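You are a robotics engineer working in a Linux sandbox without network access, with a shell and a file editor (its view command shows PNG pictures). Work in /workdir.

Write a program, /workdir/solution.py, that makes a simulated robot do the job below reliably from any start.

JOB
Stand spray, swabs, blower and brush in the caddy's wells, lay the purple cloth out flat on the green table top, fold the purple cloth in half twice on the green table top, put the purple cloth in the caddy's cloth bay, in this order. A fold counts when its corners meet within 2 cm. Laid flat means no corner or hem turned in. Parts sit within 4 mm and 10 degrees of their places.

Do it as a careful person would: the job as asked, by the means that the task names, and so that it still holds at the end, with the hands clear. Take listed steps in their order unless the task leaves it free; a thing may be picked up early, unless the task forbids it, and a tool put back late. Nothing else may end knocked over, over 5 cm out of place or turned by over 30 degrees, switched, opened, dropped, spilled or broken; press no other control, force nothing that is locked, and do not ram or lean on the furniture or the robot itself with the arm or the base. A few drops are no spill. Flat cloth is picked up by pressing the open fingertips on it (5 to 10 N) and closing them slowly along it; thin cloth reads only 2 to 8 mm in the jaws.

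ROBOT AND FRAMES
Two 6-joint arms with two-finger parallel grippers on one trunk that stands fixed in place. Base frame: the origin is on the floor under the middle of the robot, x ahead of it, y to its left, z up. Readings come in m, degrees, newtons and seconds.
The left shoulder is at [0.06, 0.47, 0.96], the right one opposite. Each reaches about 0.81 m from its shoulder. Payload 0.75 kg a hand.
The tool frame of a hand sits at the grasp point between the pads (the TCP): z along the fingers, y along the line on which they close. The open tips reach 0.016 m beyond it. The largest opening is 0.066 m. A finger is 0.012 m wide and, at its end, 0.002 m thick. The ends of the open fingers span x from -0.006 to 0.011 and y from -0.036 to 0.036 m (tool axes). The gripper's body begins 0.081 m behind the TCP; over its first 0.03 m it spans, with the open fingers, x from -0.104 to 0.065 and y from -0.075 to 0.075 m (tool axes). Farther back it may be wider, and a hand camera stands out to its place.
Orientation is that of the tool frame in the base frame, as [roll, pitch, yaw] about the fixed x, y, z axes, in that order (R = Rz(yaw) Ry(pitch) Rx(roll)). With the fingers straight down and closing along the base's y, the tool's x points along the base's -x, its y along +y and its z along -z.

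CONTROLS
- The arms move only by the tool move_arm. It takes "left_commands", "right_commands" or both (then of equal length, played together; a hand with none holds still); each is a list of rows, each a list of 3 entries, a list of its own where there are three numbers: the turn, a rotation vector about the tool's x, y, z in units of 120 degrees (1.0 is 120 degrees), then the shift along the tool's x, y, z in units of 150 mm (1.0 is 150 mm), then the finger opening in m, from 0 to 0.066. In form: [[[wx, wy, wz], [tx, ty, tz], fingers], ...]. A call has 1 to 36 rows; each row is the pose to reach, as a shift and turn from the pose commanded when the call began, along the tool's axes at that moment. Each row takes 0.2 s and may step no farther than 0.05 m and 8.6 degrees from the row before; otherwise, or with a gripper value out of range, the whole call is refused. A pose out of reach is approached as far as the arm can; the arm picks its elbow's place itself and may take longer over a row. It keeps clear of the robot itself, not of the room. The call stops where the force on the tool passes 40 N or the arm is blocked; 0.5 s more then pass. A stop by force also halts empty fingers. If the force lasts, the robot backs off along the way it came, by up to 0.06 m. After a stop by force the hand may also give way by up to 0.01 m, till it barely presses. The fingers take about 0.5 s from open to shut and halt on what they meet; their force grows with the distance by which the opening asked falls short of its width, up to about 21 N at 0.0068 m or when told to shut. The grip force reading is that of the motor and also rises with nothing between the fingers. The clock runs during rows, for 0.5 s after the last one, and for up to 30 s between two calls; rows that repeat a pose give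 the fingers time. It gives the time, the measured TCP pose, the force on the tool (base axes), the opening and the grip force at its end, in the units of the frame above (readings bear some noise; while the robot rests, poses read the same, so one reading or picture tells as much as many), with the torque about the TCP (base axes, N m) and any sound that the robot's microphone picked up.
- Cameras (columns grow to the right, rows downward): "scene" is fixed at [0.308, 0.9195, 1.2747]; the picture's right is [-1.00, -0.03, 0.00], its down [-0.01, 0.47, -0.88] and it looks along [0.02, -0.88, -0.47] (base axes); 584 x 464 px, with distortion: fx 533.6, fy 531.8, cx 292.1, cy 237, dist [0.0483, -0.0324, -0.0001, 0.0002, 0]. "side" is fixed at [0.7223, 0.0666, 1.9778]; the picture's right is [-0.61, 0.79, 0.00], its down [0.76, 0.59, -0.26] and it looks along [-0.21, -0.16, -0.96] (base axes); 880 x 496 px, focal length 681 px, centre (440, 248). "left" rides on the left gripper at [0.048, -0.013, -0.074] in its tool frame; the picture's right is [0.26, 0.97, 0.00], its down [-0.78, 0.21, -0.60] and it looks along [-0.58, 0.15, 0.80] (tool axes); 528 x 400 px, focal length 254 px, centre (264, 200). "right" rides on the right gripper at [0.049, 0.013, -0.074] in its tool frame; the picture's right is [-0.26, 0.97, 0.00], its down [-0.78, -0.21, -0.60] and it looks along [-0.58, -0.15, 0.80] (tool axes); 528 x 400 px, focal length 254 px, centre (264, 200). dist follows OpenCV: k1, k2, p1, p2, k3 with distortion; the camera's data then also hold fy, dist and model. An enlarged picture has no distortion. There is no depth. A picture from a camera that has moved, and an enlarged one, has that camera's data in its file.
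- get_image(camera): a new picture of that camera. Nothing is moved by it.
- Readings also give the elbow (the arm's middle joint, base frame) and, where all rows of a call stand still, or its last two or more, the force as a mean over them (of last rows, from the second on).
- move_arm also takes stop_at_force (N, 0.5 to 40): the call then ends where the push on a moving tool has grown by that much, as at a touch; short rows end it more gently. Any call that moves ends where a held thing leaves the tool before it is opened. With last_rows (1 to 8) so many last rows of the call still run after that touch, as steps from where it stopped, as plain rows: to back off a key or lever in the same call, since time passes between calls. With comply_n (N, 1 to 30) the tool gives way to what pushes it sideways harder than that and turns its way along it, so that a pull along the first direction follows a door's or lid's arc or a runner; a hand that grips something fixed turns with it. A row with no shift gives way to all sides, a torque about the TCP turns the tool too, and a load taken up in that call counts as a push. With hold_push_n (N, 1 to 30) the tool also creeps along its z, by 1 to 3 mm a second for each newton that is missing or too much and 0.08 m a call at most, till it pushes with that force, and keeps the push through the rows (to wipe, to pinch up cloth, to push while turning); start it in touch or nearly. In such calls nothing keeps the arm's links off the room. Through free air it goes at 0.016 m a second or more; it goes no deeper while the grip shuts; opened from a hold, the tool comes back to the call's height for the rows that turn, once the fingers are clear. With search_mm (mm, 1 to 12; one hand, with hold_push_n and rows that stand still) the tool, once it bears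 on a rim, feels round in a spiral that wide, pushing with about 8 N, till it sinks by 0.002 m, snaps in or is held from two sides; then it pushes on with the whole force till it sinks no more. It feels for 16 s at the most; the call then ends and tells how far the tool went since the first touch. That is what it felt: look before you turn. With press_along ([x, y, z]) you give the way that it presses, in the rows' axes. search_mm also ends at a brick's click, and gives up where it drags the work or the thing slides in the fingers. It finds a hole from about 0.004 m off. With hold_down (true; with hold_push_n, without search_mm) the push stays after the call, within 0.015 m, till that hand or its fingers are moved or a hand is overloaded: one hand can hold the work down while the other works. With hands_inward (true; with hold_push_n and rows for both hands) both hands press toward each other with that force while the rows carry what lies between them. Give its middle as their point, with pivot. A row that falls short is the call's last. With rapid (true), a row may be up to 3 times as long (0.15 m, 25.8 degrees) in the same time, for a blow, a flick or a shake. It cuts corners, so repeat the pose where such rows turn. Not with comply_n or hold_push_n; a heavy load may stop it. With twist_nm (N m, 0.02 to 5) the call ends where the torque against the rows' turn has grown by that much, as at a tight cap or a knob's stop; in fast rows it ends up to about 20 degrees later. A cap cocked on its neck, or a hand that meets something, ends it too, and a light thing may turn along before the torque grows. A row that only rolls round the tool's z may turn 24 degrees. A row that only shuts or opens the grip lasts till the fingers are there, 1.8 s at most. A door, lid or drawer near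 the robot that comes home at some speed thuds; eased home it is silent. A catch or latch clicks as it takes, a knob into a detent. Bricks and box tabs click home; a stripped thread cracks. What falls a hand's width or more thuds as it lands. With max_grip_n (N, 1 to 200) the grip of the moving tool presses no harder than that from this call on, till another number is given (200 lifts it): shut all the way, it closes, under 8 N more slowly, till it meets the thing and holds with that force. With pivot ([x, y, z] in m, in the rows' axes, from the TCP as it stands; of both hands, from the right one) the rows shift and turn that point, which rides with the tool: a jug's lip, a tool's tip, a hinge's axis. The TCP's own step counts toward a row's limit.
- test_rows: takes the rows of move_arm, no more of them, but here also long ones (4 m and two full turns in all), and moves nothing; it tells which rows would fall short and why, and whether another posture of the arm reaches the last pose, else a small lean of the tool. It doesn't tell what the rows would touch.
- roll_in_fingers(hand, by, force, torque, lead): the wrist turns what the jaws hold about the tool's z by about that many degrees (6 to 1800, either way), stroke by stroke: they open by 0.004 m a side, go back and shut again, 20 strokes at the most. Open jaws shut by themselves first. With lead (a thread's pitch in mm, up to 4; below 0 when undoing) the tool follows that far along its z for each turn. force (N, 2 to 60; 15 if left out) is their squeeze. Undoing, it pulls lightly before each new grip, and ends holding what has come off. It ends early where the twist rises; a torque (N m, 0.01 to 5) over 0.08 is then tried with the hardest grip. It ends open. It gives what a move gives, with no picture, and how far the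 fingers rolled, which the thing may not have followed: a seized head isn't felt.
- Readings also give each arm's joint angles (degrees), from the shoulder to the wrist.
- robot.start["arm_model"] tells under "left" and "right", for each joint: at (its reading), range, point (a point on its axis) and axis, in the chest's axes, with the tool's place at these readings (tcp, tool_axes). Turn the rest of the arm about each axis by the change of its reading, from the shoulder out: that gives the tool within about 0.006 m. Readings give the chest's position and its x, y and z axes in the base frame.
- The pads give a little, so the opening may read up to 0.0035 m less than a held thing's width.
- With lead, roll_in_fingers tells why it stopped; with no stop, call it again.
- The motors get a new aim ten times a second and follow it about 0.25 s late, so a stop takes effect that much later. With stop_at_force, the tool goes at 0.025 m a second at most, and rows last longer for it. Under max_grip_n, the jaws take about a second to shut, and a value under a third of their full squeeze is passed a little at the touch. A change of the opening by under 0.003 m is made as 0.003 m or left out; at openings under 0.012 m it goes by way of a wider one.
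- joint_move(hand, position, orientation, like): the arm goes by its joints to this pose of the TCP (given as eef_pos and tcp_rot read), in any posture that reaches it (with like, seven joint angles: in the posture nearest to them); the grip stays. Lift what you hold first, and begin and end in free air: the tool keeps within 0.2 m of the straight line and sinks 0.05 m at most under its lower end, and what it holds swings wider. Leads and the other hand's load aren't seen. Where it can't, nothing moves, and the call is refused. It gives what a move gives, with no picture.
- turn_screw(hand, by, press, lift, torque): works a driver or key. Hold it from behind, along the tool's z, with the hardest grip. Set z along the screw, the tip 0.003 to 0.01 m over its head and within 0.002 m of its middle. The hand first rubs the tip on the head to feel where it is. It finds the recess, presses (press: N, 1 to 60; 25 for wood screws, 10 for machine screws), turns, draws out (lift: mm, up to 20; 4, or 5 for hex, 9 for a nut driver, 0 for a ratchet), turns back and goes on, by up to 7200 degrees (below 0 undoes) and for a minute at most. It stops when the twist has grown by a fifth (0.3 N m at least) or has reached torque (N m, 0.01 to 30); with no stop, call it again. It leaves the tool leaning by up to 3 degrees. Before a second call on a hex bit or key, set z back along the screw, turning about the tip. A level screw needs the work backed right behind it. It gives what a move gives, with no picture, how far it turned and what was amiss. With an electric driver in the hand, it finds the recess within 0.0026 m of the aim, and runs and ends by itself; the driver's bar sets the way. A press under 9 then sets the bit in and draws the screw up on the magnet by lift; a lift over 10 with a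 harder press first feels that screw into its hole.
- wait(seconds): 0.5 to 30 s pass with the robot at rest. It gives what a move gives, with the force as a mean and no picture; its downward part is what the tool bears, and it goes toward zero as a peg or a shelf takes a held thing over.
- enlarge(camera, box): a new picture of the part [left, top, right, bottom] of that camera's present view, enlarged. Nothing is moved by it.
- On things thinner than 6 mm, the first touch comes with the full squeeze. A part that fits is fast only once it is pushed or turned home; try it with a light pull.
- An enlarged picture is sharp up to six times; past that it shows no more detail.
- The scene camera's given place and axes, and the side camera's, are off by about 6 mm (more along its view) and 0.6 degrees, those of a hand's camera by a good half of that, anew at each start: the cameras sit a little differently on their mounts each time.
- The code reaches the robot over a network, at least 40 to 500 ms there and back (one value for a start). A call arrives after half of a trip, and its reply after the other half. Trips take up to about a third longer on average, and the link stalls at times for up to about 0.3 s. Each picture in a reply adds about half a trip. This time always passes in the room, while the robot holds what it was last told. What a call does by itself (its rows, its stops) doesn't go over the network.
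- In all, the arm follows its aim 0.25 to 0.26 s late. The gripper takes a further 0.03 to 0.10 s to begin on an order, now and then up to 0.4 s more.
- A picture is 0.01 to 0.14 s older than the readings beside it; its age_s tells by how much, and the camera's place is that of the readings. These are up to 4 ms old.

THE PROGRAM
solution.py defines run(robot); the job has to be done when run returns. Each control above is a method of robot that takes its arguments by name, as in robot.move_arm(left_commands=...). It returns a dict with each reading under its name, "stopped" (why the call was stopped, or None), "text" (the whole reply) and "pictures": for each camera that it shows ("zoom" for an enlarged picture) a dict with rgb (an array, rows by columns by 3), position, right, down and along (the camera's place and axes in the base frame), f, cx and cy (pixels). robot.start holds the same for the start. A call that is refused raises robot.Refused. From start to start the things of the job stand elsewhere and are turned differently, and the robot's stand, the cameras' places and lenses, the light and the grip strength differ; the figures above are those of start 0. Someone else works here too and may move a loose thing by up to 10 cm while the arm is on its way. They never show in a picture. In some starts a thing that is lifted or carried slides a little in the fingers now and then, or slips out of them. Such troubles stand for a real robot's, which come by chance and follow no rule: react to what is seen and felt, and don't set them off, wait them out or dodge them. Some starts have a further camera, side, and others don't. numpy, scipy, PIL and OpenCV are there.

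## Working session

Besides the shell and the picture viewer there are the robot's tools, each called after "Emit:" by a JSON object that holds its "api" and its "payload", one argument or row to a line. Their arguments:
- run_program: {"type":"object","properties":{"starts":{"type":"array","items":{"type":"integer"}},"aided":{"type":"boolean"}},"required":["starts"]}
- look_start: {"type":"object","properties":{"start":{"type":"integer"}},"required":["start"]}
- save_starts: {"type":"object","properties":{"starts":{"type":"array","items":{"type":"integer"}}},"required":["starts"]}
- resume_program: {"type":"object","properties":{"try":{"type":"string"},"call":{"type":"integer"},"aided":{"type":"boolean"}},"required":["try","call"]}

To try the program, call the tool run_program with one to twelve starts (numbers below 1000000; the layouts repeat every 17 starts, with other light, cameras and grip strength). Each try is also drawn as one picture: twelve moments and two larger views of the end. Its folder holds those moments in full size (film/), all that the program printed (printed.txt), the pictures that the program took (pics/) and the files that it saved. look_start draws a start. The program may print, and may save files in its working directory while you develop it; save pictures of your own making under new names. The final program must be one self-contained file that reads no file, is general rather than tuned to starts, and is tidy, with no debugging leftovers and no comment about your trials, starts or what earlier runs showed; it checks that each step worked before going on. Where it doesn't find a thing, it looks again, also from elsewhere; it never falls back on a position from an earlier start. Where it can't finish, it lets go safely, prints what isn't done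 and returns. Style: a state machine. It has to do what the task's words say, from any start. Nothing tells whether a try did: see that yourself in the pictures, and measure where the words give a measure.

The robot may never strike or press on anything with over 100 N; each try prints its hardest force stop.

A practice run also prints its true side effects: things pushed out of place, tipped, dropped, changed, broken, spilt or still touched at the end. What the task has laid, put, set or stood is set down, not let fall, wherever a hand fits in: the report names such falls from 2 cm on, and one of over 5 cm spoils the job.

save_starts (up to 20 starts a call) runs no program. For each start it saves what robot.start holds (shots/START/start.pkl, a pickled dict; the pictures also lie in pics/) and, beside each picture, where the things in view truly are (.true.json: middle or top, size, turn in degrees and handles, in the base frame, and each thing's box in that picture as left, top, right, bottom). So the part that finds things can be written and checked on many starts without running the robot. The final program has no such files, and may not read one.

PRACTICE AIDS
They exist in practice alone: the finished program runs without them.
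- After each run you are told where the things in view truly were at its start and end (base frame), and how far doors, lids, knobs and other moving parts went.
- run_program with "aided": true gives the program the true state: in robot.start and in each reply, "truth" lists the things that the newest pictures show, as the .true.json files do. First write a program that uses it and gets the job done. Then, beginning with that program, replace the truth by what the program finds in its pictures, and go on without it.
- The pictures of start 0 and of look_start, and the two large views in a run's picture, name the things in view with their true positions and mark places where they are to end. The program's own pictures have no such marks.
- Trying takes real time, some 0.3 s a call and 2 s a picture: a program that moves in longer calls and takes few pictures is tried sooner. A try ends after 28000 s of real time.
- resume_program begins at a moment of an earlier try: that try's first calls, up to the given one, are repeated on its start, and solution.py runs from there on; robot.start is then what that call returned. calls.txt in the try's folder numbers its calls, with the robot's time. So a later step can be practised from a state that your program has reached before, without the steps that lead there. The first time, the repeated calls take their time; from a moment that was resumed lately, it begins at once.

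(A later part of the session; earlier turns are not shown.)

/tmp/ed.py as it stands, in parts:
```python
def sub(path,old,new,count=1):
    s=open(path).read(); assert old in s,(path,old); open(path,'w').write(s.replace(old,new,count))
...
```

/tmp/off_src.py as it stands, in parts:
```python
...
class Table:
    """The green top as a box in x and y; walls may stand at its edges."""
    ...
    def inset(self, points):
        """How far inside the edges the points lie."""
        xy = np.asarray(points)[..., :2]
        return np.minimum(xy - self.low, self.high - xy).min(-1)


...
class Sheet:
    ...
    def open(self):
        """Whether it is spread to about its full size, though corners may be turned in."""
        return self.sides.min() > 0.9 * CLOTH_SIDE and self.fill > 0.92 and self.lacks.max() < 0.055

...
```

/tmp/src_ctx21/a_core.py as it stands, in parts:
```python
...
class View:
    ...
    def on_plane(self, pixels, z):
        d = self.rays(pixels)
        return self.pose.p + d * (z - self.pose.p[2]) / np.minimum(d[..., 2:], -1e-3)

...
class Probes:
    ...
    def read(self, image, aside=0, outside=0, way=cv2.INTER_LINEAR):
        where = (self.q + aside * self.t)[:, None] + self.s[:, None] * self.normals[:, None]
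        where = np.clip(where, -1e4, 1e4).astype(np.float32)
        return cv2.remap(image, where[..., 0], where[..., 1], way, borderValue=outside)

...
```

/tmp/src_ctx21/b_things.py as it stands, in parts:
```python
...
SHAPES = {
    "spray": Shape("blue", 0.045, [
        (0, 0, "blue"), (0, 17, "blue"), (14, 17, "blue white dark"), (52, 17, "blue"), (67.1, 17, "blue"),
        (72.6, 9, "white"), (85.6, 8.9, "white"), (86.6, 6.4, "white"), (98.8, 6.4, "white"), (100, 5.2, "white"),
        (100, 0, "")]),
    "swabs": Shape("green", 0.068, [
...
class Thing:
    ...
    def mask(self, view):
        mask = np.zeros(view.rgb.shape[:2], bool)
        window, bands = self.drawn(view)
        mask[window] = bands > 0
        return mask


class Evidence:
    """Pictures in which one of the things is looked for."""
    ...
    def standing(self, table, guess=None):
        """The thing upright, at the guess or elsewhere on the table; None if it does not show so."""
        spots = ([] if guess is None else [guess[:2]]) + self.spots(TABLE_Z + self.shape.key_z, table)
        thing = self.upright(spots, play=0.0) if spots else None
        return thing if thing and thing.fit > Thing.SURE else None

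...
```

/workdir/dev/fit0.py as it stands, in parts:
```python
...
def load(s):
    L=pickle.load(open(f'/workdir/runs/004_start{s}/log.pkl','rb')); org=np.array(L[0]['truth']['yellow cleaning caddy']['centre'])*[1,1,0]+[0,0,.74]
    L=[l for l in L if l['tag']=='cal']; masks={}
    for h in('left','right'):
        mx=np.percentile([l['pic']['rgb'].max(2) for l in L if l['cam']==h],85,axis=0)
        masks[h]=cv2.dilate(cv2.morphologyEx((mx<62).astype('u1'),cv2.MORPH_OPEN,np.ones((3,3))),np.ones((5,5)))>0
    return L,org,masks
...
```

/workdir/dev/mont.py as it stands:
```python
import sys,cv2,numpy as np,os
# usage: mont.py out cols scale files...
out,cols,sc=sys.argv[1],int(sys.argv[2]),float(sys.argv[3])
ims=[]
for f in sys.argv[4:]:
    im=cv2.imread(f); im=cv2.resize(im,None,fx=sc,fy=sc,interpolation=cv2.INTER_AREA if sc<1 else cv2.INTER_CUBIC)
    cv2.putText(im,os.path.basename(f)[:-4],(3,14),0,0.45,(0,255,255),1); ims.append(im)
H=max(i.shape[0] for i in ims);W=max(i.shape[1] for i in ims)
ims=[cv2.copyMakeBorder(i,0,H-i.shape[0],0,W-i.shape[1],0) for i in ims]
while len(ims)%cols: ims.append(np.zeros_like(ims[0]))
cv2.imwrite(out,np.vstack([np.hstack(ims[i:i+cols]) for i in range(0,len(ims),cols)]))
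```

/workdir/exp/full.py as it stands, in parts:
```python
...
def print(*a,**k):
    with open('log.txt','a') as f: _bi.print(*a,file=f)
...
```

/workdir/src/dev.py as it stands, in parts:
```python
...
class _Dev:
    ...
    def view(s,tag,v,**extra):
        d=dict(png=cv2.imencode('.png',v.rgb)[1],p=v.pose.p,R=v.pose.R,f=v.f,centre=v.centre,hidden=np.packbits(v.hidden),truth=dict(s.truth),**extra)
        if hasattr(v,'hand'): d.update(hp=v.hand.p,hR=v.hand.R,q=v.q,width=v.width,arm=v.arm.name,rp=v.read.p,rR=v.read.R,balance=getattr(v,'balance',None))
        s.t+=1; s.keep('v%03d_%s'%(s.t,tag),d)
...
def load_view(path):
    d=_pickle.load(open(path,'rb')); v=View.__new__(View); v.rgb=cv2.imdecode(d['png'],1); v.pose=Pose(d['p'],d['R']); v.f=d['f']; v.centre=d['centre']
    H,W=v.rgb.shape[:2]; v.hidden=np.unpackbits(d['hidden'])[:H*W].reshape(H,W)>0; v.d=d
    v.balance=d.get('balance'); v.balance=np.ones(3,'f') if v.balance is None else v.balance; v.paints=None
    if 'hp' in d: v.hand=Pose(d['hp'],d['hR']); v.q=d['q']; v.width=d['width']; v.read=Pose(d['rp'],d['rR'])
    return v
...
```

View /tmp/m1.png

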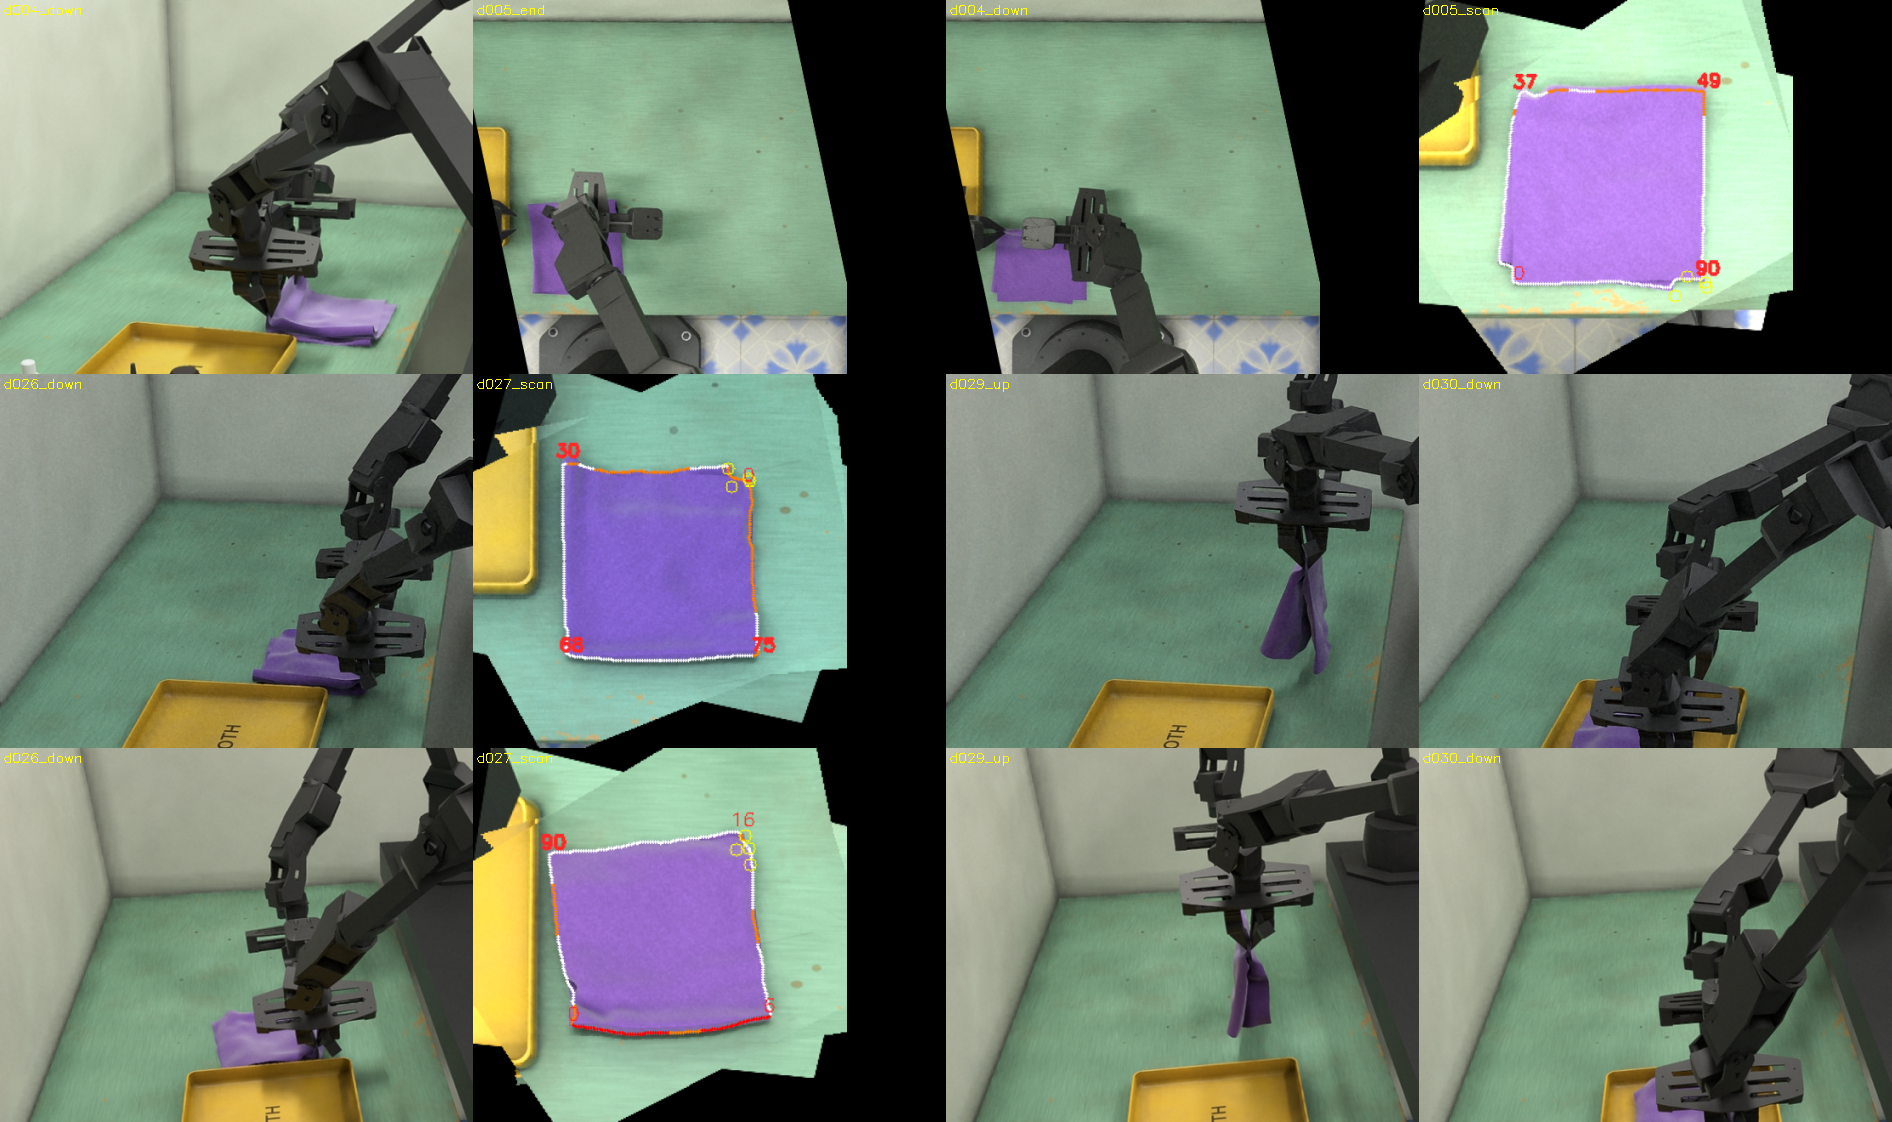

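```bash
cd /workdir; head -40 runs/094_start50/log.txt | cut -c1-220; ls runs/094_start50 | head -40; sed -n 1,140p src/d_stock.py
```

```text
survey  call 0 t 0 real 0.0
calib 16 16 [ 0.5013  0.1875 -0.0117]
calib miss [0.7361 0.5792 7.6581 0.3482 0.2204 0.1662 0.3095 0.2296 0.1458 0.1192 0.178  0.204  0.1434 0.1496 0.1533 0.1195]
table [ 0.276 -0.692] [0.796 0.42 ]
   notice swabs 0.51 [-1 -2  0] | blower 0.61 [0 1 0]
   notice swabs 0.51 [ 0 -3  0] | blower 0.60 [ 1 -1  0]
   notice brush 0.66 [ 1 -7  0]
   notice brush 0.70 [4 1 0]
   notice 
   notice 
   notice 
   notice 
   notice 
   notice 
   notice brush 0.58 [6 2 0]
   notice 
   notice swabs 0.59 [-1 -3  0] | blower 0.68 [ 0 -1  0]
   notice swabs 0.48 [-1 -4  0]
   notice brush 0.58 [ 1 -7  0]
   notice 
next_thing  call 76 t 130.6 real 3.7
seek spray call 76 t 130.6 real 3.7
   notice swabs 0.51 [-1 -2  0] | blower 0.68 [0 0 0]
   notice swabs 0.50 [-1 -2  0] | blower 0.60 [ 1 -1  0]
   notice brush 0.62 [ 1 -7  0]
   notice swabs 0.24 [3 3 0] | brush 0.72 [4 1 0]
   notice 
   notice 
   notice 
   notice 
   notice 
   notice 
   notice brush 0.51 [6 3 0]
   notice 
   notice swabs 0.60 [-2 -3  0] | blower 0.67 [ 0 -1  0]
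   notice swabs 0.47 [-1 -3  0]
   notice brush 0.57 [ 1 -7  0]
   notice 
trouble: the spray was not found
recover spray call 114 t 190.6 real 5.3
calls.txt
film
film.png
log.txt
pics
printed.txt
solution.py
v001_survey.pkl
v002_survey.pkl
v003_survey.pkl
v004_survey.pkl
v005_survey.pkl
v006_survey.pkl
v007_survey.pkl
v008_survey.pkl
v009_survey.pkl
v010_survey.pkl
v011_survey.pkl
v012_survey.pkl
v013_survey.pkl
v014_survey.pkl
v015_survey.pkl
v016_survey.pkl
v017_survey.pkl
v018_survey.pkl
v019_notice.pkl
v020_notice.pkl
v021_notice.pkl
v022_notice.pkl
v023_notice.pkl
v024_notice.pkl
v025_notice.pkl
v026_notice.pkl
v027_notice.pkl
v028_notice.pkl
v029_notice.pkl
v030_notice.pkl
v031_notice.pkl
v032_notice.pkl
v033_notice.pkl
# ------------------------------------------------------------------ standing the things in their wells

class Stocker:
    """Finds the four things, picks them up and seats them."""

    GRIP_Z, BACK_OFF = 0.046, 0.1
    SLANTS = ((15, 0.34), (25, 0.36), (0, 0.34), (35, 0.42), (-15, 0.34))
    PAD = np.array([0.002, 0.0, 0.0])

    def __init__(self, site):
        self.site, self.rig, self.arms, self.things = site, site.rig, site.arms, site.things
        self.seated = []
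        self.hand = self.held = None    # the hand that holds a thing, and the thing in that hand's frame
        self.looks = 0                  # how many pictures agree on how it is held

    # ---- looking

    def glance(self, target, asides=(0,)):
        """A slanting picture of a place on the table, by a hand that can get one; else None."""
        target = at(target, TABLE_Z + 0.03)
        for hand in [self.hand] if self.hand else HANDS if target[1] > -0.15 else HANDS[::-1]:
            for aside, (lean, distance) in itertools.product(asides, self.SLANTS):
                pose = self.site.viewpoint(hand, target, self.arms[hand].bearing(target) + aside, lean, distance)
                if pose.p[0] > 0.15 and self.site.allows(hand, pose):
                    self.site.use(hand)
                    self.site.travel(hand, pose, opening=None if self.hand else OPEN)
                    self.site.views.append(self.site.look(hand))
                    return self.site.views[-1]
        return None

    def notice(self, view):
        """Takes note of the loose things that stand in a picture. Returns their names."""
        names = []
        for name in SHAPES:
            if name not in self.seated:
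                known = self.things.get(name)
                thing = Evidence(name, [view]).standing(self.site.table, known and known.foot)
                if thing and (known is None or known.tilt < 1):
                    self.things[name] = thing
                    names.append(name)
        DEV.view("notice", view, caddy=self.site.caddy.place); DEV.things(self.site, names)  # DEV
        return names

    def lookouts(self):
        """Places to look at: first along the near edge, where most can be seen, then all over the table."""
        low, high = self.site.table.low, self.site.table.high
        ys = np.arange(high[1] - 0.1, low[1], -0.17)
        return ([(low[0] + 0.1, y) for y in ys[:4]] + [(low[0] + 0.28, y) for y in ys]
                + [(low[0] + 0.1, y) for y in ys[4:]] + [(low[0] + 0.04, y - 0.08) for y in ys[:4]])

    def take_stock(self):
        for place in self.lookouts():
            view = self.glance(place)
            if view:
                self.notice(view)
            if len(self.things) == len(SHAPES):
                return

    def seek(self, name, near=None):
        """Looks for a thing until it is found, standing or lying."""
        places = self.lookouts()
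        if near is not None:
            places = [near[:2]] + sorted(places, key=lambda place: norm(near[:2] - place))
        self.things.pop(name, None)
        for place in places:
            view = self.glance(place)
            if view is None:
                continue
            self.notice(view)
            guesses = list(filter(None, (self.things.pop(name, None), Evidence(name, [view]).lying(self.site.table))))
            if guesses:
                # from one side alone, a standing thing can look like a lying one
                view = self.glance(guesses[0].along(0.04), (60, -60, 40, -40, 20, -20, 0)) or view
                found = (list(filter(None, map(Evidence(name, [view]).again, guesses)))
                         or [guess for guess in guesses if guess.fit > 2 * Thing.SURE])
                DEV.view("seek", view, caddy=self.site.caddy.place); DEV.show("   seek", [(round(t.fit, 2), round(t.tilt)) for t in guesses], [(round(t.fit, 2), round(t.tilt)) for t in found])  # DEV
                if found:
                    self.things[name] = max(found, key=lambda thing: thing.fit + 0.15 * (thing.tilt < 1))
                    return self.things[name]
        raise Trouble(f"the {name} was not found")

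    def look_for_stray(self, name):
        """Counts a seated thing as loose again if it shows anywhere but in its well."""
        seated = self.things[name]
        self.seated.remove(name)
        with contextlib.suppress(Trouble):
            if norm((self.seek(name, seated.foot).foot - seated.foot)[:2]) > 0.02:
                return
        self.seated.append(name)
        self.things[name] = seated

    def feel_and_see(self):
        """Looks at the held thing. Returns it as it is now, and the picture."""
        if self.arms[self.hand].width < 0.003:
            raise Trouble(f"the {self.held.name} is not in the hand")
        view = self.site.look(self.hand)
        hidden, view.hidden = view.hidden, np.zeros_like(view.hidden)
        found = Evidence(self.held.name, [view]).held(view.hand, self.held.moved(view.hand))
        if found.fit > 0.5 * Thing.SURE:
            now, ends = found.moved(view.hand.inverse()), np.array([0.0, 0.08])
            slid = np.linalg.norm(now.along(ends) - self.held.along(ends), axis=1).max() > 0.004
            self.looks = 1 if slid else self.looks + 1
            self.held = self.held.blended(now, 1 / min(self.looks, 4))
        thing = self.held.moved(view.hand)
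        DEV.view("held", view, caddy=self.site.caddy.place, thing=(found.name, found.foot, found.axis))  # DEV
        DEV.show("   held", round(found.fit, 2), self.looks, (self.held.along(self.GRIP_Z) * 1e3).round(1), self.held.axis.round(3), view.width)  # DEV
        view.hidden = hidden | ndimage.binary_dilation(thing.mask(view), iterations=2)
        return thing, view

    def follow_caddy(self, view, guess=None):
        """Notes how the caddy has shifted, and the seated things with it. Returns whether it was seen."""
        view = copy.copy(view)
        for name in self.things:
            view.hidden = view.hidden | ndimage.binary_dilation(self.things[name].mask(view), iterations=3)
        caddy = (guess or self.site.caddy).refit(view, [name for name in SHAPES if name not in self.seated])
        if caddy:
            self.site.caddy = caddy
            for name in self.seated:
                self.things[name] = Thing(name, caddy.well(name, Caddy.FLOOR_Z))
        return caddy is not None

    def find_caddy_again(self):
        was, views = self.site.caddy, []
        for offset in ((0, 0.03), (-0.06, -0.06), (0, 0.12), (0.06, -0.1)):
            views += filter(None, [self.glance(was.pose.p[:2] + offset)])
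            caddy = len(views) > 1 and Caddy.search(views, np.degrees(was.place[2]) + np.arange(-24, 25, 4))
            near = caddy and norm(caddy.pose.p - was.pose.p) < 0.13
            if near and self.follow_caddy(views[-1], caddy) and self.follow_caddy(views[-1]):
                DEV.show("   caddy again", self.site.caddy.place)  # DEV
                return
        self.site.caddy = was
        raise Trouble("the caddy is not to be seen")

    def check_caddy(self):
        view = self.glance(self.site.caddy.pose.p)
        if not (view and self.follow_caddy(view)):
            self.find_caddy_again()

    # ---- planning
```

```bash
cd /workdir; cat src/b_things.py; sed -n 196,237p src/b_caddy.py
```

```text
# ------------------------------------------------------------------ the four things

TABLE_TINT = np.array([0.29, 0.40, 0.31])
# red and green share, and brightness beside the table's, once the picture is balanced on the table
PAINTS = {"table": (0.29, 0.40, 0.9), "blue": (0.215, 0.36, 0.95), "red": (0.6, 0.21, 0.6),
          "green": (0.225, 0.48, 0.7), "brown": (0.43, 0.355, 0.55), "white": (0.325, 0.355, 1.15),
          "dark": (0.33, 0.35, 0.3), "yellow": (0.48, 0.4, 1.0), "purple": (0.33, 0.24, 0.8)}
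# the same for some of them in shade or glare
ODD_LIGHT = {"brown": (0.385, 0.38, 0.34), "blue": (0.215, 0.365, 0.5), "red": (0.55, 0.245, 0.32),
             "green": (0.245, 0.455, 1.05)}


def paints_of(view):
    """The number of the paint that each pixel shows; hidden pixels have a number of their own."""
    if view.paints is None:
        f = cv2.GaussianBlur(view.rgb.astype(np.float32), (0, 0), 0.7) * view.balance + 0.005
        total = f.sum(2)
        red, green, light = f[..., 0] / total, f[..., 1] / total, np.log(np.maximum(total, 0.25))
        trust = np.clip(total / 0.35, 0, 1) ** 2
        misses = [trust * (((red - r) / 0.028) ** 2 + ((green - g) / 0.02) ** 2) + ((light - np.log(v)) / 0.3) ** 2
                  for r, g, v in [*PAINTS.values(), *ODD_LIGHT.values()]]
        view.paints = np.uint8([list(PAINTS).index(name) for name in [*PAINTS, *ODD_LIGHT]])[np.argmin(misses, 0)]
    return np.where(view.hidden, np.uint8(len(PAINTS)), view.paints)


class Shape:
    """A body of revolution. Its rings run from the foot up: height and radius in mm, and the paints above."""

    def __init__(self, key, key_z, rings):
        self.key, self.key_z = key, key_z
        self.z, self.r = np.array([ring[:2] for ring in rings], float).T / 1000
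        self.paints = [ring[2].split() for ring in rings[:-1]]
        self.plain = np.array([len(paints) < 2 for paints in self.paints])
        self.height = self.z[-1]
        circle = np.c_[direction(np.arange(0, 360, 12)).T, np.zeros(30)]
        self.rings = self.r[:, None, None] * circle + self.z[:, None, None] * UP
        self.levels = np.linspace(0, self.height, 16)
        self.radii = np.array([max(self.radius(z + np.linspace(-0.004, 0.004, 9))) for z in self.levels])
        # by band and paint: whether they match, and what such a pixel counts
        self.matches = np.array([[p in paints for p in [*PAINTS, None]] for paints in self.paints])
        weights = [1.0 if paints == [key] else 0.6 if key in paints else 0.05 * len(paints) for paints in self.paints]
        against = [-0.4 if p == "dark" else -1.0 for p in PAINTS] + [0.0]
        self.gains = np.r_[[np.zeros(len(against))], np.where(self.matches, 1, against) * np.c_[weights]]
        self.gains[-1, 0] = 0.0     # in glare, a level top can look like the table

    def radius(self, z):
        return np.interp(z, self.z[1:-1], self.r[1:-1], left=0, right=0)

    def outline(self, eye):
        """Its edges as seen from `eye`, in its own frame: points, tangents, ways onto it, bands."""
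        dz, dr, parts = np.diff(self.z), np.diff(self.r), []
        out, facing = norm(eye[:2]), heading(eye)
        level = dz * self.r[:-1] + dr * (eye[2] - self.z[:-1])
        for i in range(len(dz)):
            if dz[i] > 0.002 and abs(level[i]) < dz[i] * out:
                shares = np.arange(0.001, dz[i], 0.002)[:, None] / dz[i]
                for sign in (-1, 1):
                    way = at(direction(facing + sign * np.degrees(np.arccos(level[i] / dz[i] / out))), 0)
                    parts += [(self.r[i] * way + self.z[i] * UP + share * (dr[i] * way + dz[i] * UP),
                               unit(dr[i] * way + dz[i] * UP), -way, i) for share in shares]
            for angle in np.arange(0, 360, 0.14 / self.r[i]) if i else ():
                way = at(direction(facing + angle), 0)
                below, above = dz[i - 1:i + 1] * out * np.cos(np.radians(angle)) > level[i - 1:i + 1]
                if below != above or (above and self.paints[i - 1] != self.paints[i] and self.plain[i - 1:i + 1].all()):
                    band = i if above and not (below and self.paints[i - 1] == [self.key]) else i - 1
                    onto = unit(dr[band] * way + dz[band] * UP) * (1 if band == i else -1)
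                    parts.append((self.r[i] * way + self.z[i] * UP, np.cross(UP, way), onto, band))
        points, tangents, inward, bands = map(np.array, zip(*parts))
        sight = (eye - points) / np.linalg.norm(eye - points, axis=1, keepdims=True)
        ray = points[:, None] + np.arange(0.002, 0.11, 0.002)[:, None] * sight[:, None]
        seen = (np.hypot(ray[..., 0], ray[..., 1]) > self.radius(ray[..., 2]) - 0.0003).all(1)
        return points[seen], tangents[seen], inward[seen], bands[seen]


SHAPES = {
    "spray": Shape("blue", 0.045, [
        (0, 0, "blue"), (0, 17, "blue"), (14, 17, "blue white dark"), (52, 17, "blue"), (67.1, 17, "blue"),
        (72.6, 9, "white"), (85.6, 8.9, "white"), (86.6, 6.4, "white"), (98.8, 6.4, "white"), (100, 5.2, "white"),
        (100, 0, "")]),
    "swabs": Shape("green", 0.068, [
        (0, 0, "white"), (0, 22.2, "white"), (16, 22.2, "white green"), (58, 22.2, "white"), (63.9, 22.4, "green"),
        (64, 22.8, "green"), (73, 22.8, "green"), (74, 21.8, "green"), (74, 0, "")]),
    "blower": Shape("red", 0.043, [
        (0, 0, "red"), (0, 14, "red"), (19.3, 14.1, "red"), (27.4, 20.9, "red"), (40, 24.3, "red"), (49.8, 24.2, "red"),
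        (62.3, 19.9, "red"), (72, 8.8, "dark"), (76.4, 8.7, "dark"), (76.5, 4.4, "dark"), (108, 1.8, "dark"),
        (108, 0, "")]),
    "brush": Shape("brown", 0.027, [
        (0, 0, "brown"), (0, 11, "brown"), (54.6, 11, "brown"), (56.3, 9.5, ""), (74.1, 9.8, "dark"),
        (99.5, 15.3, "dark"), (106, 12.3, "dark"), (106, 0, "")]),
}


def axis_pose(foot, axis):
    """A frame at a thing's foot with z along its axis."""
    axis = unit(axis)
    side = unit(np.cross(np.eye(3)[np.argmin(abs(axis))], axis))
    return Pose(foot, np.c_[side, np.cross(axis, side), axis])


class Thing:
    """One of the four things, at a place. `fit` tells how well the pictures showed it there (0 to 1)."""

    SURE = 0.2

    def __init__(self, name, foot, axis=UP):
        self.name, self.shape = name, SHAPES[name]
        self.foot, self.axis = np.array(foot, float), unit(axis)
        self.pose = axis_pose(self.foot, self.axis)
        self.fit = 0.0

    def moved(self, motion):
        return Thing(self.name, motion.point(self.foot), motion.R @ self.axis)

    def blended(self, other, share):
        return Thing(self.name, self.foot + share * (other.foot - self.foot), self.axis + share * (other.axis - self.axis))

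    def along(self, z):
        return self.foot + np.multiply.outer(z, self.axis)

    @property
    def tilt(self):
        return float(np.degrees(np.arccos(np.clip(self.axis[2], -1, 1))))

    def gap(self, points):
        """The least distance from the points to its surface."""
        local = self.pose.local(points)
        out = np.hypot(local[:, :1], local[:, 1:2]) - self.shape.radii
        over = np.maximum(abs(local[:, 2:] - self.shape.levels) - 0.004, 0)
        return float(np.where(over > 0, np.hypot(np.maximum(out, 0), over), out).min())

    def skin(self):
        ring = np.c_[direction(np.arange(0, 360, 30)).T, np.zeros(12)]
        local = self.shape.radii[::3, None, None] * ring + self.shape.levels[::3, None, None] * UP
        return self.pose.point(local.reshape(-1, 3))

    def drawn(self, view):
        """Its picture: the slices of the view that it covers, and there the number of each pixel's band (0: none)."""
        shape, size = self.shape, view.rgb.shape[1::-1]
        rings = view.project(self.pose.point(shape.rings))
        low, high = (np.int32(np.clip(end, 0, size)) for end in (rings.min((0, 1)) - 1, rings.max((0, 1)) + 2))
        bands = np.zeros((high - low)[::-1], np.uint8)
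        if bands.size:
            rings = np.int32(16 * np.clip(rings - low, -3000, 3000))
            eye = self.pose.local(view.pose.p)[2]
            for i in np.argsort(-abs((shape.z[1:] + shape.z[:-1]) / 2 - eye), kind="stable"):
                cv2.fillConvexPoly(bands, cv2.convexHull(rings[i:i + 2].reshape(-1, 2)), int(i) + 1, shift=4)
        return (slice(low[1], high[1]), slice(low[0], high[0])), bands

    def mask(self, view):
        mask = np.zeros(view.rgb.shape[:2], bool)
        window, bands = self.drawn(view)
        mask[window] = bands > 0
        return mask


class Evidence:
    """Pictures in which one of the things is looked for."""

    def __init__(self, name, views):
        self.name, self.shape, self.views = name, SHAPES[name], views
        self.paints = [paints_of(view) for view in views]

    def pixels(self, thing):
        """How many pixels of each paint the thing's bands would cover."""
        gains, counts = self.shape.gains, 0
        for view, paints in zip(self.views, self.paints):
            window, bands = thing.drawn(view)
            if bands.size:
                bands[cv2.erode(bands, np.ones((3, 3))) == 0] = 0
            counts += np.bincount((bands * np.uint8(gains.shape[1]) + paints[window]).ravel(), minlength=gains.size)
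        return counts.reshape(gains.shape)

    def score(self, thing):
        return float((self.pixels(thing) * self.shape.gains).sum())

    def agreement(self, thing):
        """How well the paints agree with the thing being there: 1 at best, below 0 where they show none."""
        counts, gains = self.pixels(thing), self.shape.gains
        return float((counts * gains).sum() / max(counts[:, :-1].sum(1) @ gains.max(1), 100))

    def sighting(self, k, thing, reach):
        """Finds the thing's edges in one view. Returns their misses as a function, and how many were sought."""
        view = self.views[k]
        local, tangents, inward, bands = self.shape.outline(thing.pose.local(view.pose.p))
        probes = Probes(view, thing.pose.point(local), tangents @ thing.pose.R.T, inward @ thing.pose.R.T, reach)
        strength = np.linalg.norm(probes.slope(np.sqrt(view.rgb * view.balance + np.float32(0.02))), axis=2)
        paints = probes.read(self.paints[k], outside=len(PAINTS), way=cv2.INTER_NEAREST)
        match = ndimage.uniform_filter1d(np.float32(self.shape.matches[bands[:, None], paints]), 4, axis=1)
        within = np.roll(match, -4, 1)
        found, pixels = probes.edges(strength, 0.008, (0.1 + within) * (1.3 - np.roll(match, 4, 1)))
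        found &= within[:, len(probes.s) // 2:].max(1) > 0.3
        local, pixels, normals, was = local[found], pixels[found], probes.normals[found], thing.pose

        def misses(other):
            points = other.foot + local @ was.R.T @ turn(np.cross(was.R[:, 2], other.axis)).T
            return ((view.project(points) - pixels) * normals).sum(1)

        return misses, probes.free.sum()

    def polish(self, make, x, spread):
        """Lets the edges pull make(x) into place. Returns the thing, and how well it then fits."""
        for reach in (9, 6, 4, 2.5, 1.5):
            sightings, was = [self.sighting(k, make(x), reach) for k in range(len(self.views))], x
            x = least_squares(lambda y: np.concatenate([m(make(y)) for m, _ in sightings] + [(y - was) / spread]), x,
                              loss="cauchy", f_scale=reach / 3, x_scale=spread, max_nfev=8).x
        thing = make(x)
        support = sum(np.exp(-misses(thing) ** 2).sum() for misses, _ in sightings)
        thing.fit = support / max(sum(count for _, count in sightings), 30) * max(self.agreement(thing), 0)
        return thing

    def fit(self, make, starts, spread, keep=4):
        """The best of the things make(x), searched from the first start and those that suit the paints best."""
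        starts = np.array(starts, float)
        scores = np.array([self.score(make(x)) for x in starts])
        tried = [i for i in {0, *np.argsort(-scores)[:keep]} if scores[i] > 20]
        return max((self.polish(make, starts[i], np.array(spread)) for i in tried),
                   key=lambda thing: thing.fit, default=make(starts[0]))

    def spots(self, z, table):
        """Where the larger patches of the thing's own paint lie, if they are at this height."""
        spots = []
        for view, paints in zip(self.views, self.paints):
            mask = ndimage.binary_opening(paints == list(PAINTS).index(self.shape.key), np.ones((3, 3)))
            _, _, stats, middles = cv2.connectedComponentsWithStats(np.uint8(mask))
            places = [view.on_plane(middles[1 + i], z)[:2] for i in np.argsort(-stats[1:, cv2.CC_STAT_AREA])]
            spots += [place for place in places if table.inset(place) > -0.01][:5]
        return spots

    def upright(self, spots, z=TABLE_Z, play=0.006):
        """The thing standing at about this height, where it fits best near one of the spots."""
        steps = (-0.016, -0.008, 0, 0.008, 0.016)
        starts = [at(spots[0], 0)] + [at(spot + [a, b], 0) for spot in spots for a in steps for b in steps]
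        return self.fit(lambda x: Thing(self.name, at(x, z + play * np.tanh(x[2]))), starts, [0.004, 0.004, 0.2])

    def standing(self, table, guess=None):
        """The thing upright, at the guess or elsewhere on the table; None if it does not show so."""
        spots = ([] if guess is None else [guess[:2]]) + self.spots(TABLE_Z + self.shape.key_z, table)
        thing = self.upright(spots, play=0.0) if spots else None
        return thing if thing and thing.fit > Thing.SURE else None

    def again(self, thing):
        """The thing where it was thought to be, more exactly; None if it does not show there."""
        found = self.upright([thing.foot[:2]]) if thing.tilt < 1 else self.loose(thing)
        near = norm(found.along(0.04) - thing.along(0.04)) < 0.014
        return found if near and found.fit > 0.6 * Thing.SURE and found.axis @ thing.axis > 0.94 else None

    def lying(self, table):
        """The thing on its side; None if it does not show so."""
        z = TABLE_Z + self.shape.radii[6]

        def make(x):
            axis = at(direction(x[2]), 0)
            return Thing(self.name, at(x, z) - self.shape.key_z * axis, axis)

        starts = [(*spot, yaw) for spot in self.spots(z, table) for yaw in range(0, 360, 10)]
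        thing = self.loose(self.fit(make, starts, [0.004, 0.004, 5])) if starts else None
        return thing if thing and thing.fit > Thing.SURE and 68 < thing.tilt < 116 else None

    def loose(self, guess):
        """The thing near the guess, free to shift and lean."""
        def make(x):
            foot, top = guess.pose.point([x[:3], [x[3], x[4], x[2] + self.shape.height]])
            return Thing(self.name, foot, top - foot)

        return self.fit(make, [np.zeros(5)], [0.003] * 5)

    def held(self, hand, guess):
        """The thing between the pads of a hand, where it may have slid or swung from the guess."""
        foot, axis = hand.local(guess.foot), guess.axis @ hand.R

        def make(x):
            pitch = turn([x[4], x[2], 0])
            return Thing(self.name, pitch @ (foot + x[0] * axis + [x[1], x[3], 0]), pitch @ axis).moved(hand)

        starts = [(a, b, c, 0, 0) for a in np.arange(-0.036, 0.013, 0.004) for b in (-0.004, 0, 0.004)
                  for c in np.arange(-0.48, 0.5, 0.08)]
        return self.fit(make, [np.zeros(5)] + starts, [0.002, 0.001, 0.03, 0.0003, 0.004])
            errors = x[ends[view.arm.name]] * Arm.SPREAD
            e = miss(view.placed(view.arm.camera(view.q, view.read, errors)), tray)
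            parts.append(0.8 * e / (1 + (e / 0.6) ** 2) ** 0.25)
        for name, (view, pixels) in corners.items():
            errors = x[ends[name]] * Arm.SPREAD
            mounted = view.placed(arms[name].mount @ Pose(errors[10:13], turn(errors[13:16])))
            parts.append((mounted.project(FINGER_CORNERS) - pixels).ravel() / 1.5)
        return np.concatenate(parts)

    x = np.concatenate([np.zeros(3)] + [arm.errors / Arm.SPREAD for arm in arms.values()])
    x = least_squares(misses, x, method="lm", max_nfev=25 * len(x)).x
    for name, arm in arms.items():
        arm.errors = x[ends[name]] * Arm.SPREAD
    return Caddy(*(caddy.place + 0.01 * x[:3]))


def is_table(view):
    """The pixels that are green even after the picture's colour cast is taken out."""
    r, g, _, _ = shares(view.rgb * (view.balance / view.balance.mean()))
    return is_green(view.rgb) & (g - r > 0.065)


class Table:
    """The green top as a box in x and y; walls may stand at its edges."""

    def __init__(self, views, caddy):
        cell = 0.004
        xs, ys = np.arange(0.0, 1.2, cell), np.arange(-1.0, 0.8, cell)
        green = top_view(views, [is_table(view) for view in views], xs, ys, TABLE_Z)[0] > 0.45
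        labels, count = ndimage.label(ndimage.binary_opening(green, iterations=2))
        if not count:
            raise Trouble("the green table top was not found")
        green = labels == np.bincount(labels[labels > 0]).argmax()
        columns = np.nonzero(green.sum(0) > 0.3 * green.sum(0).max())[0]
        rows = np.nonzero(green.sum(1) > 0.3 * green.sum(1).max())[0]
        self.low = np.array([xs[columns[0]], ys[rows[0]]])
        self.high = np.array([xs[columns[-1]], ys[rows[-1]]])

    def inset(self, points):
        """How far inside the edges the points lie."""
        xy = np.asarray(points)[..., :2]
        return np.minimum(xy - self.low, self.high - xy).min(-1)
```

```bash
cd /workdir; cat > /tmp/v50.py <<'E'
import sys,glob,pickle,cv2,numpy as np
fs=sorted(glob.glob('runs/094_start50/v0[12]*_notice.pkl'))[:8]
for i,f in enumerate(fs):
    d=pickle.load(open(f,'rb')); im=cv2.imdecode(d['png'],1)
    cv2.imwrite('/tmp/n%d.png'%i,im[...,::-1])
print([ (k,v['centre']) for k,v in d['truth'].items()])
E
python /tmp/v50.py; python dev/mont.py /tmp/m1.png 3 1.1 /tmp/n0.png /tmp/n1.png /tmp/n4.png; cat dev/off.py | head -40; grep -h '^table' runs/09[34]*/log.txt
```

```text
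"""offline helpers: from off import *; site=off_site('runs/X')"""
import sys,glob,pickle,os
sys.path.insert(0,'/workdir')
src='\n\n'.join(open(f).read() for f in sorted(glob.glob('/workdir/src/[a-z]_*.py')))+'\nSTATE=None\n'+open('/workdir/src/dev.py').read()
open('/tmp/off_src.py','w').write(src)
exec(compile(src,'/tmp/off_src.py','exec'))
def off_site(path):
    S=pickle.load(open(path if path.endswith('.pkl') else path+'/state.pkl','rb'))
    for h in HANDS: S['start']['pictures'][h]['rgb']=np.zeros((400,528,3),'u1')
    class _R: start=S['start']
    rig=Rig(_R); site=Site(rig)
    for h,a in rig.arms.items():
        a.errors=S['errors'][h]; site.fingers[h]=np.unpackbits(S['fingers'][h])[:400*528].reshape(400,528)>0
    site.balance=S.get('balance',site.balance); site.caddy=Caddy(*S['caddy']); site.table=Table.__new__(Table); site.table.low,site.table.high=S['table']
    return site
def off_foot(files):
    views=[load_view(f) for f in files]
    rough=Footprint(views[:1],[.45,-.2],.42,cell=.003)
    reach=np.linalg.norm(rough.outline-rough.middle,axis=1).max()+.025
    return Footprint(views,rough.middle,reach+.02),views
table [ 0.332 -0.648] [0.848 0.42 ]
table [ 0.276 -0.7  ] [0.796 0.376]
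table [ 0.328 -0.64 ] [0.848 0.432]
table [ 0.276 -0.648] [0.796 0.428]
table [ 0.284 -0.636] [0.8   0.432]
table [ 0.284 -0.644] [0.804 0.428]
table [ 0.232 -0.696] [0.752 0.376]
table [ 0.324 -0.7  ] [0.848 0.372]
table [ 0.272 -0.652] [0.796 0.42 ]
table [ 0.228 -0.648] [0.748 0.424]
table [ 0.332 -0.644] [0.852 0.428]
table [ 0.172 -0.652] [0.696 0.42 ]
table [ 0.332 -0.644] [0.852 0.424]
table [ 0.276 -0.688] [0.796 0.38 ]
table [ 0.272 -0.668] [0.8   0.428]
table [ 0.284 -0.64 ] [0.8   0.432]
table [ 0.228 -0.648] [0.748 0.42 ]
table [ 0.324 -0.696] [0.844 0.372]
table [ 0.28  -0.696] [0.796 0.372]
table [ 0.276 -0.644] [0.796 0.428]
table [ 0.228 -0.648] [0.752 0.424]
table [ 0.176 -0.648] [0.696 0.42 ]
table [ 0.28  -0.644] [0.804 0.428]
table [ 0.276 -0.692] [0.796 0.42 ]Traceback (most recent call last):
  File "/tmp/v50.py", line 6, in <module>
    print([ (k,v['centre']) for k,v in d['truth'].items()])
               ~^^^^^^^^^^
KeyError: 'centre'
```

View /tmp/m1.png

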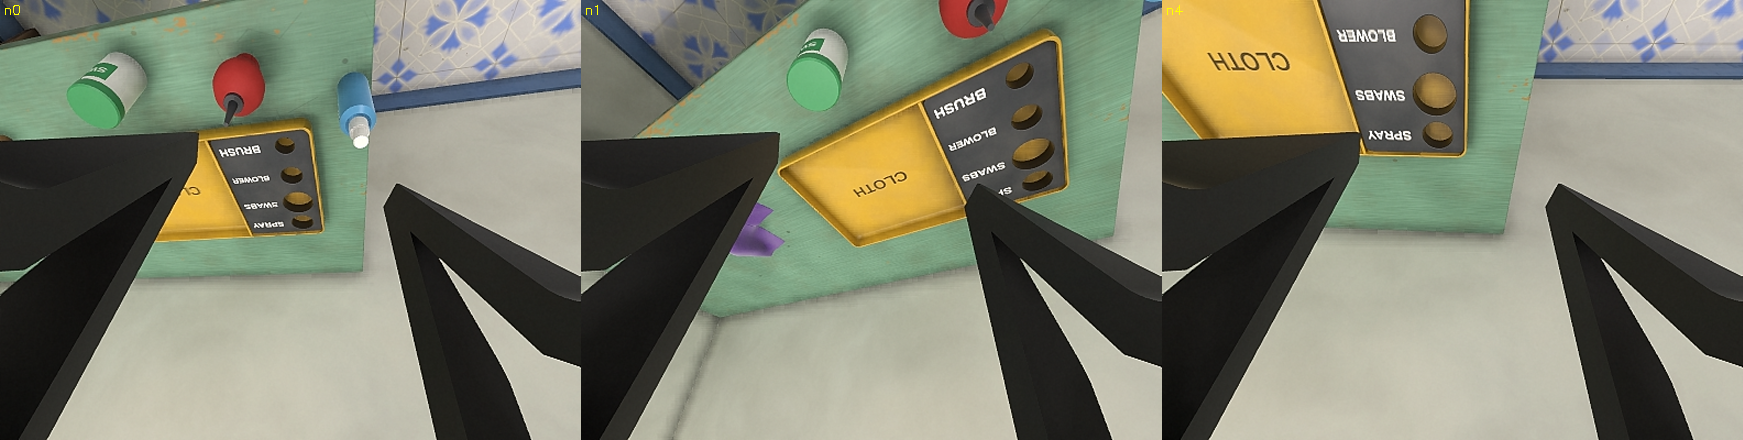

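```bash
cd /workdir; cp -r src /tmp/src_ctx22; grep -n -A8 "def on_plane" src/a_core.py; python - <<'E'
exec(open('/tmp/ed.py').read())
print(a,b,c,d,e,f,g,h,z)
sub('src/b_things.py','''            _, _, stats, middles = cv2.connectedComponentsWithStats(np.uint8(mask))
            places = [view.on_plane(middles[1 + i], z)[:2] for i in np.argsort(-stats[1:, cv2.CC_STAT_AREA])]
            spots += [place for place in places if table.inset(place) > -0.01][:5]
''','''            mask[mask] = table.inset(view.on_plane(np.argwhere(mask)[:, ::-1], z)) > -0.02
            _, _, stats, middles = cv2.connectedComponentsWithStats(np.uint8(mask))
            spots += [view.on_plane(middles[1 + i], z)[:2] for i in np.argsort(-stats[1:, cv2.CC_STAT_AREA])[:5]]
''')
sub('src/b_things.py','''"""Where the larger patches of the thing's own paint lie, if they are at this height."""''','''"""Where the larger patches of the thing's own paint lie over the table, if they are at this height."""''')
E
cat > /tmp/t50.py <<'E'
import sys; sys.path.insert(0,'/workdir/dev')
from off import *
import re
for run in sorted(glob.glob('runs/094_start*')):
    L=[l for l in open(run+'/log.txt') if l.startswith('table')][0]
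    t=Table.__new__(Table); n=[float(x) for x in re.findall(r'-?\d+\.\d*',L)]; t.low,t.high=np.array(n[:2]),np.array(n[2:])
    for f in sorted(glob.glob(run+'/v*_notice.pkl'))[:2]:
        v=load_view(f); o=[]
        for name in SHAPES:
            th=Evidence(name,[v]).standing(t)
            if th: o.append('%s %.2f %s'%(name,th.fit,th.foot[:2].round(3)))
        print(run[-2:],o)
    print('    was',[l.strip() for l in open(run+'/log.txt') if 'notice' in l][:2])
E
python /tmp/t50.py
```

```text
152:    def on_plane(self, pixels, z):
153-        d = self.rays(pixels)
154-        return self.pose.p + d * (z - self.pose.p[2]) / np.minimum(d[..., 2:], -1e-3)
155-
156-    def sample(self, image, points, outside=0.0):
157-        q = np.clip(self.project(points), -1e4, 1e4).astype(np.float32)
158-        return cv2.remap(np.asarray(image, np.float32), q[..., 0], q[..., 1], cv2.INTER_LINEAR,
159-                         borderValue=outside)
160-
/workdir/src/a_core.py /workdir/src/b_caddy.py /workdir/src/c_survey.py /workdir/src/d_stock.py /workdir/src/e_clothsight.py /workdir/src/f_cloth.py /workdir/src/g_spread.py /workdir/src/h_fold.py /workdir/src/z_job.py
34 ['spray 0.62 [0.389 0.362]', 'swabs 0.47 [0.389 0.099]', 'blower 0.67 [0.404 0.281]']
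34 ['swabs 0.47 [0.389 0.098]', 'blower 0.68 [0.404 0.281]']
    was ['notice spray 0.62 [0 0 0] | swabs 0.47 [-1  2  0] | blower 0.67 [1 0 0]', 'notice spray 0.76 [-1  0  0] | swabs 0.47 [-1  0  0] | blower 0.68 [0 0 0]']
35 ['spray 0.59 [0.302 0.27 ]', 'swabs 0.49 [0.321 0.347]', 'blower 0.66 [0.34  0.103]']
35 ['blower 0.64 [0.34  0.105]']
    was ['notice spray 0.59 [ 1 -1  0] | swabs 0.49 [0 0 0] | blower 0.66 [ 1 -3  0]', 'notice blower 0.64 [ 1 -1  0]']
37 ['spray 0.76 [0.344 0.31 ]', 'swabs 0.45 [0.312 0.15 ]', 'blower 0.56 [0.333 0.238]', 'brush 0.60 [0.305 0.04 ]']
37 ['spray 0.63 [0.343 0.31 ]', 'blower 0.56 [0.333 0.238]']
    was ['notice spray 0.76 [ 1 -1  0] | swabs 0.45 [ 0 -1  0] | blower 0.56 [ 1 -1  0] | brush 0.60 [ 0 -4  0]', 'notice spray 0.63 [ 0 -1  0] | blower 0.56 [ 0 -2  0]']
38 ['spray 0.51 [0.467 0.421]', 'swabs 0.46 [0.353 0.119]', 'brush 0.42 [0.344 0.268]']
38 ['spray 0.43 [0.467 0.421]', 'swabs 0.44 [0.353 0.118]', 'brush 0.30 [0.344 0.269]']
    was ['notice spray 0.51 [ 1 -1  0] | swabs 0.46 [-1  1  0] | brush 0.42 [1 0 0]', 'notice spray 0.43 [ 1 -1  0] | swabs 0.44 [0 0 0] | brush 0.30 [1 0 0]']
41 ['spray 0.53 [0.292 0.32 ]', 'swabs 0.50 [0.274 0.169]', 'blower 0.66 [0.296 0.247]']
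41 ['swabs 0.45 [0.274 0.167]', 'blower 0.70 [0.295 0.246]', 'brush 0.53 [ 0.399 -0.109]']
    was ['notice spray 0.53 [ 0 -1  0] | swabs 0.50 [0 1 0] | blower 0.66 [ 1 -1  0]', 'notice spray 0.77 [-1 -2  0] | swabs 0.45 [-1 -1  0] | blower 0.70 [ 0 -2  0] | brush 0.53 [ 0 -3  0]']
42 ['spray 0.60 [0.386 0.224]', 'swabs 0.48 [0.385 0.046]', 'blower 0.65 [0.392 0.306]']
42 ['spray 0.67 [0.385 0.225]', 'swabs 0.46 [0.384 0.046]', 'blower 0.43 [0.392 0.306]']
    was ['notice spray 0.60 [2 0 0] | swabs 0.48 [0 0 0] | blower 0.65 [1 0 0]', 'notice spray 0.67 [1 1 0] | swabs 0.46 [0 0 0] | blower 0.50 [1 0 0]']
43 ['spray 0.69 [0.339 0.27 ]', 'swabs 0.42 [0.321 0.126]']
43 ['swabs 0.46 [0.32  0.125]', 'blower 0.52 [0.34  0.054]']
    was ['notice spray 0.69 [ 2 -1  0] | swabs 0.42 [1 1 0]', 'notice swabs 0.46 [ 0 -1  0] | blower 0.52 [ 1 -2  0]']
45 ['spray 0.58 [0.339 0.328]', 'swabs 0.54 [0.331 0.185]', 'brush 0.61 [0.317 0.404]']
45 ['swabs 0.56 [0.332 0.183]']
    was ['notice spray 0.58 [ 1 -1  0] | swabs 0.54 [0 1 0] | brush 0.61 [1 0 0]', 'notice spray 0.56 [ 1 -1  0] | swabs 0.57 [ 0 -1  0]']
46 ['spray 0.62 [0.262 0.266]', 'swabs 0.41 [0.286 0.406]', 'blower 0.40 [0.299 0.199]']
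46 ['blower 0.62 [0.299 0.199]']
    was ['notice spray 0.62 [ 0 -1  0] | swabs 0.41 [ 0 -1  0] | blower 0.40 [ 0 -1  0]', 'notice spray 0.64 [ 0 -1  0] | blower 0.62 [ 0 -1  0]']
48 ['spray 0.65 [0.246 0.324]', 'swabs 0.43 [0.231 0.119]', 'blower 0.58 [0.232 0.23 ]', 'brush 0.92 [ 0.227 -0.079]']
48 ['spray 0.63 [0.246 0.324]', 'blower 0.60 [0.232 0.231]']
    was ['notice spray 0.65 [1 0 0] | swabs 0.43 [-1  2  0] | blower 0.58 [0 0 0] | brush 0.92 [ 0 -2  0]', 'notice spray 0.63 [0 0 0] | swabs 0.82 [ 0 -1  0] | blower 0.60 [0 0 0]']
49 ['spray 0.61 [0.334 0.311]', 'swabs 0.29 [0.336 0.141]', 'blower 0.59 [0.359 0.221]']
49 ['swabs 0.32 [0.337 0.14 ]', 'blower 0.63 [0.359 0.221]']
    was ['notice spray 0.61 [-1 -2  0] | swabs 0.29 [-2  0  0] | blower 0.59 [ 0 -2  0]', 'notice spray 0.55 [ 0 -2  0] | swabs 0.33 [-1 -2  0] | blower 0.64 [ 1 -2  0]']
50 ['spray 0.77 [0.373 0.41 ]', 'swabs 0.51 [0.318 0.162]', 'blower 0.61 [0.334 0.299]']
50 ['swabs 0.51 [0.319 0.161]', 'blower 0.60 [0.335 0.297]']
    was ['notice swabs 0.51 [-1 -2  0] | blower 0.61 [0 1 0]', 'notice swabs 0.51 [ 0 -3  0] | blower 0.60 [ 1 -1  0]']
```

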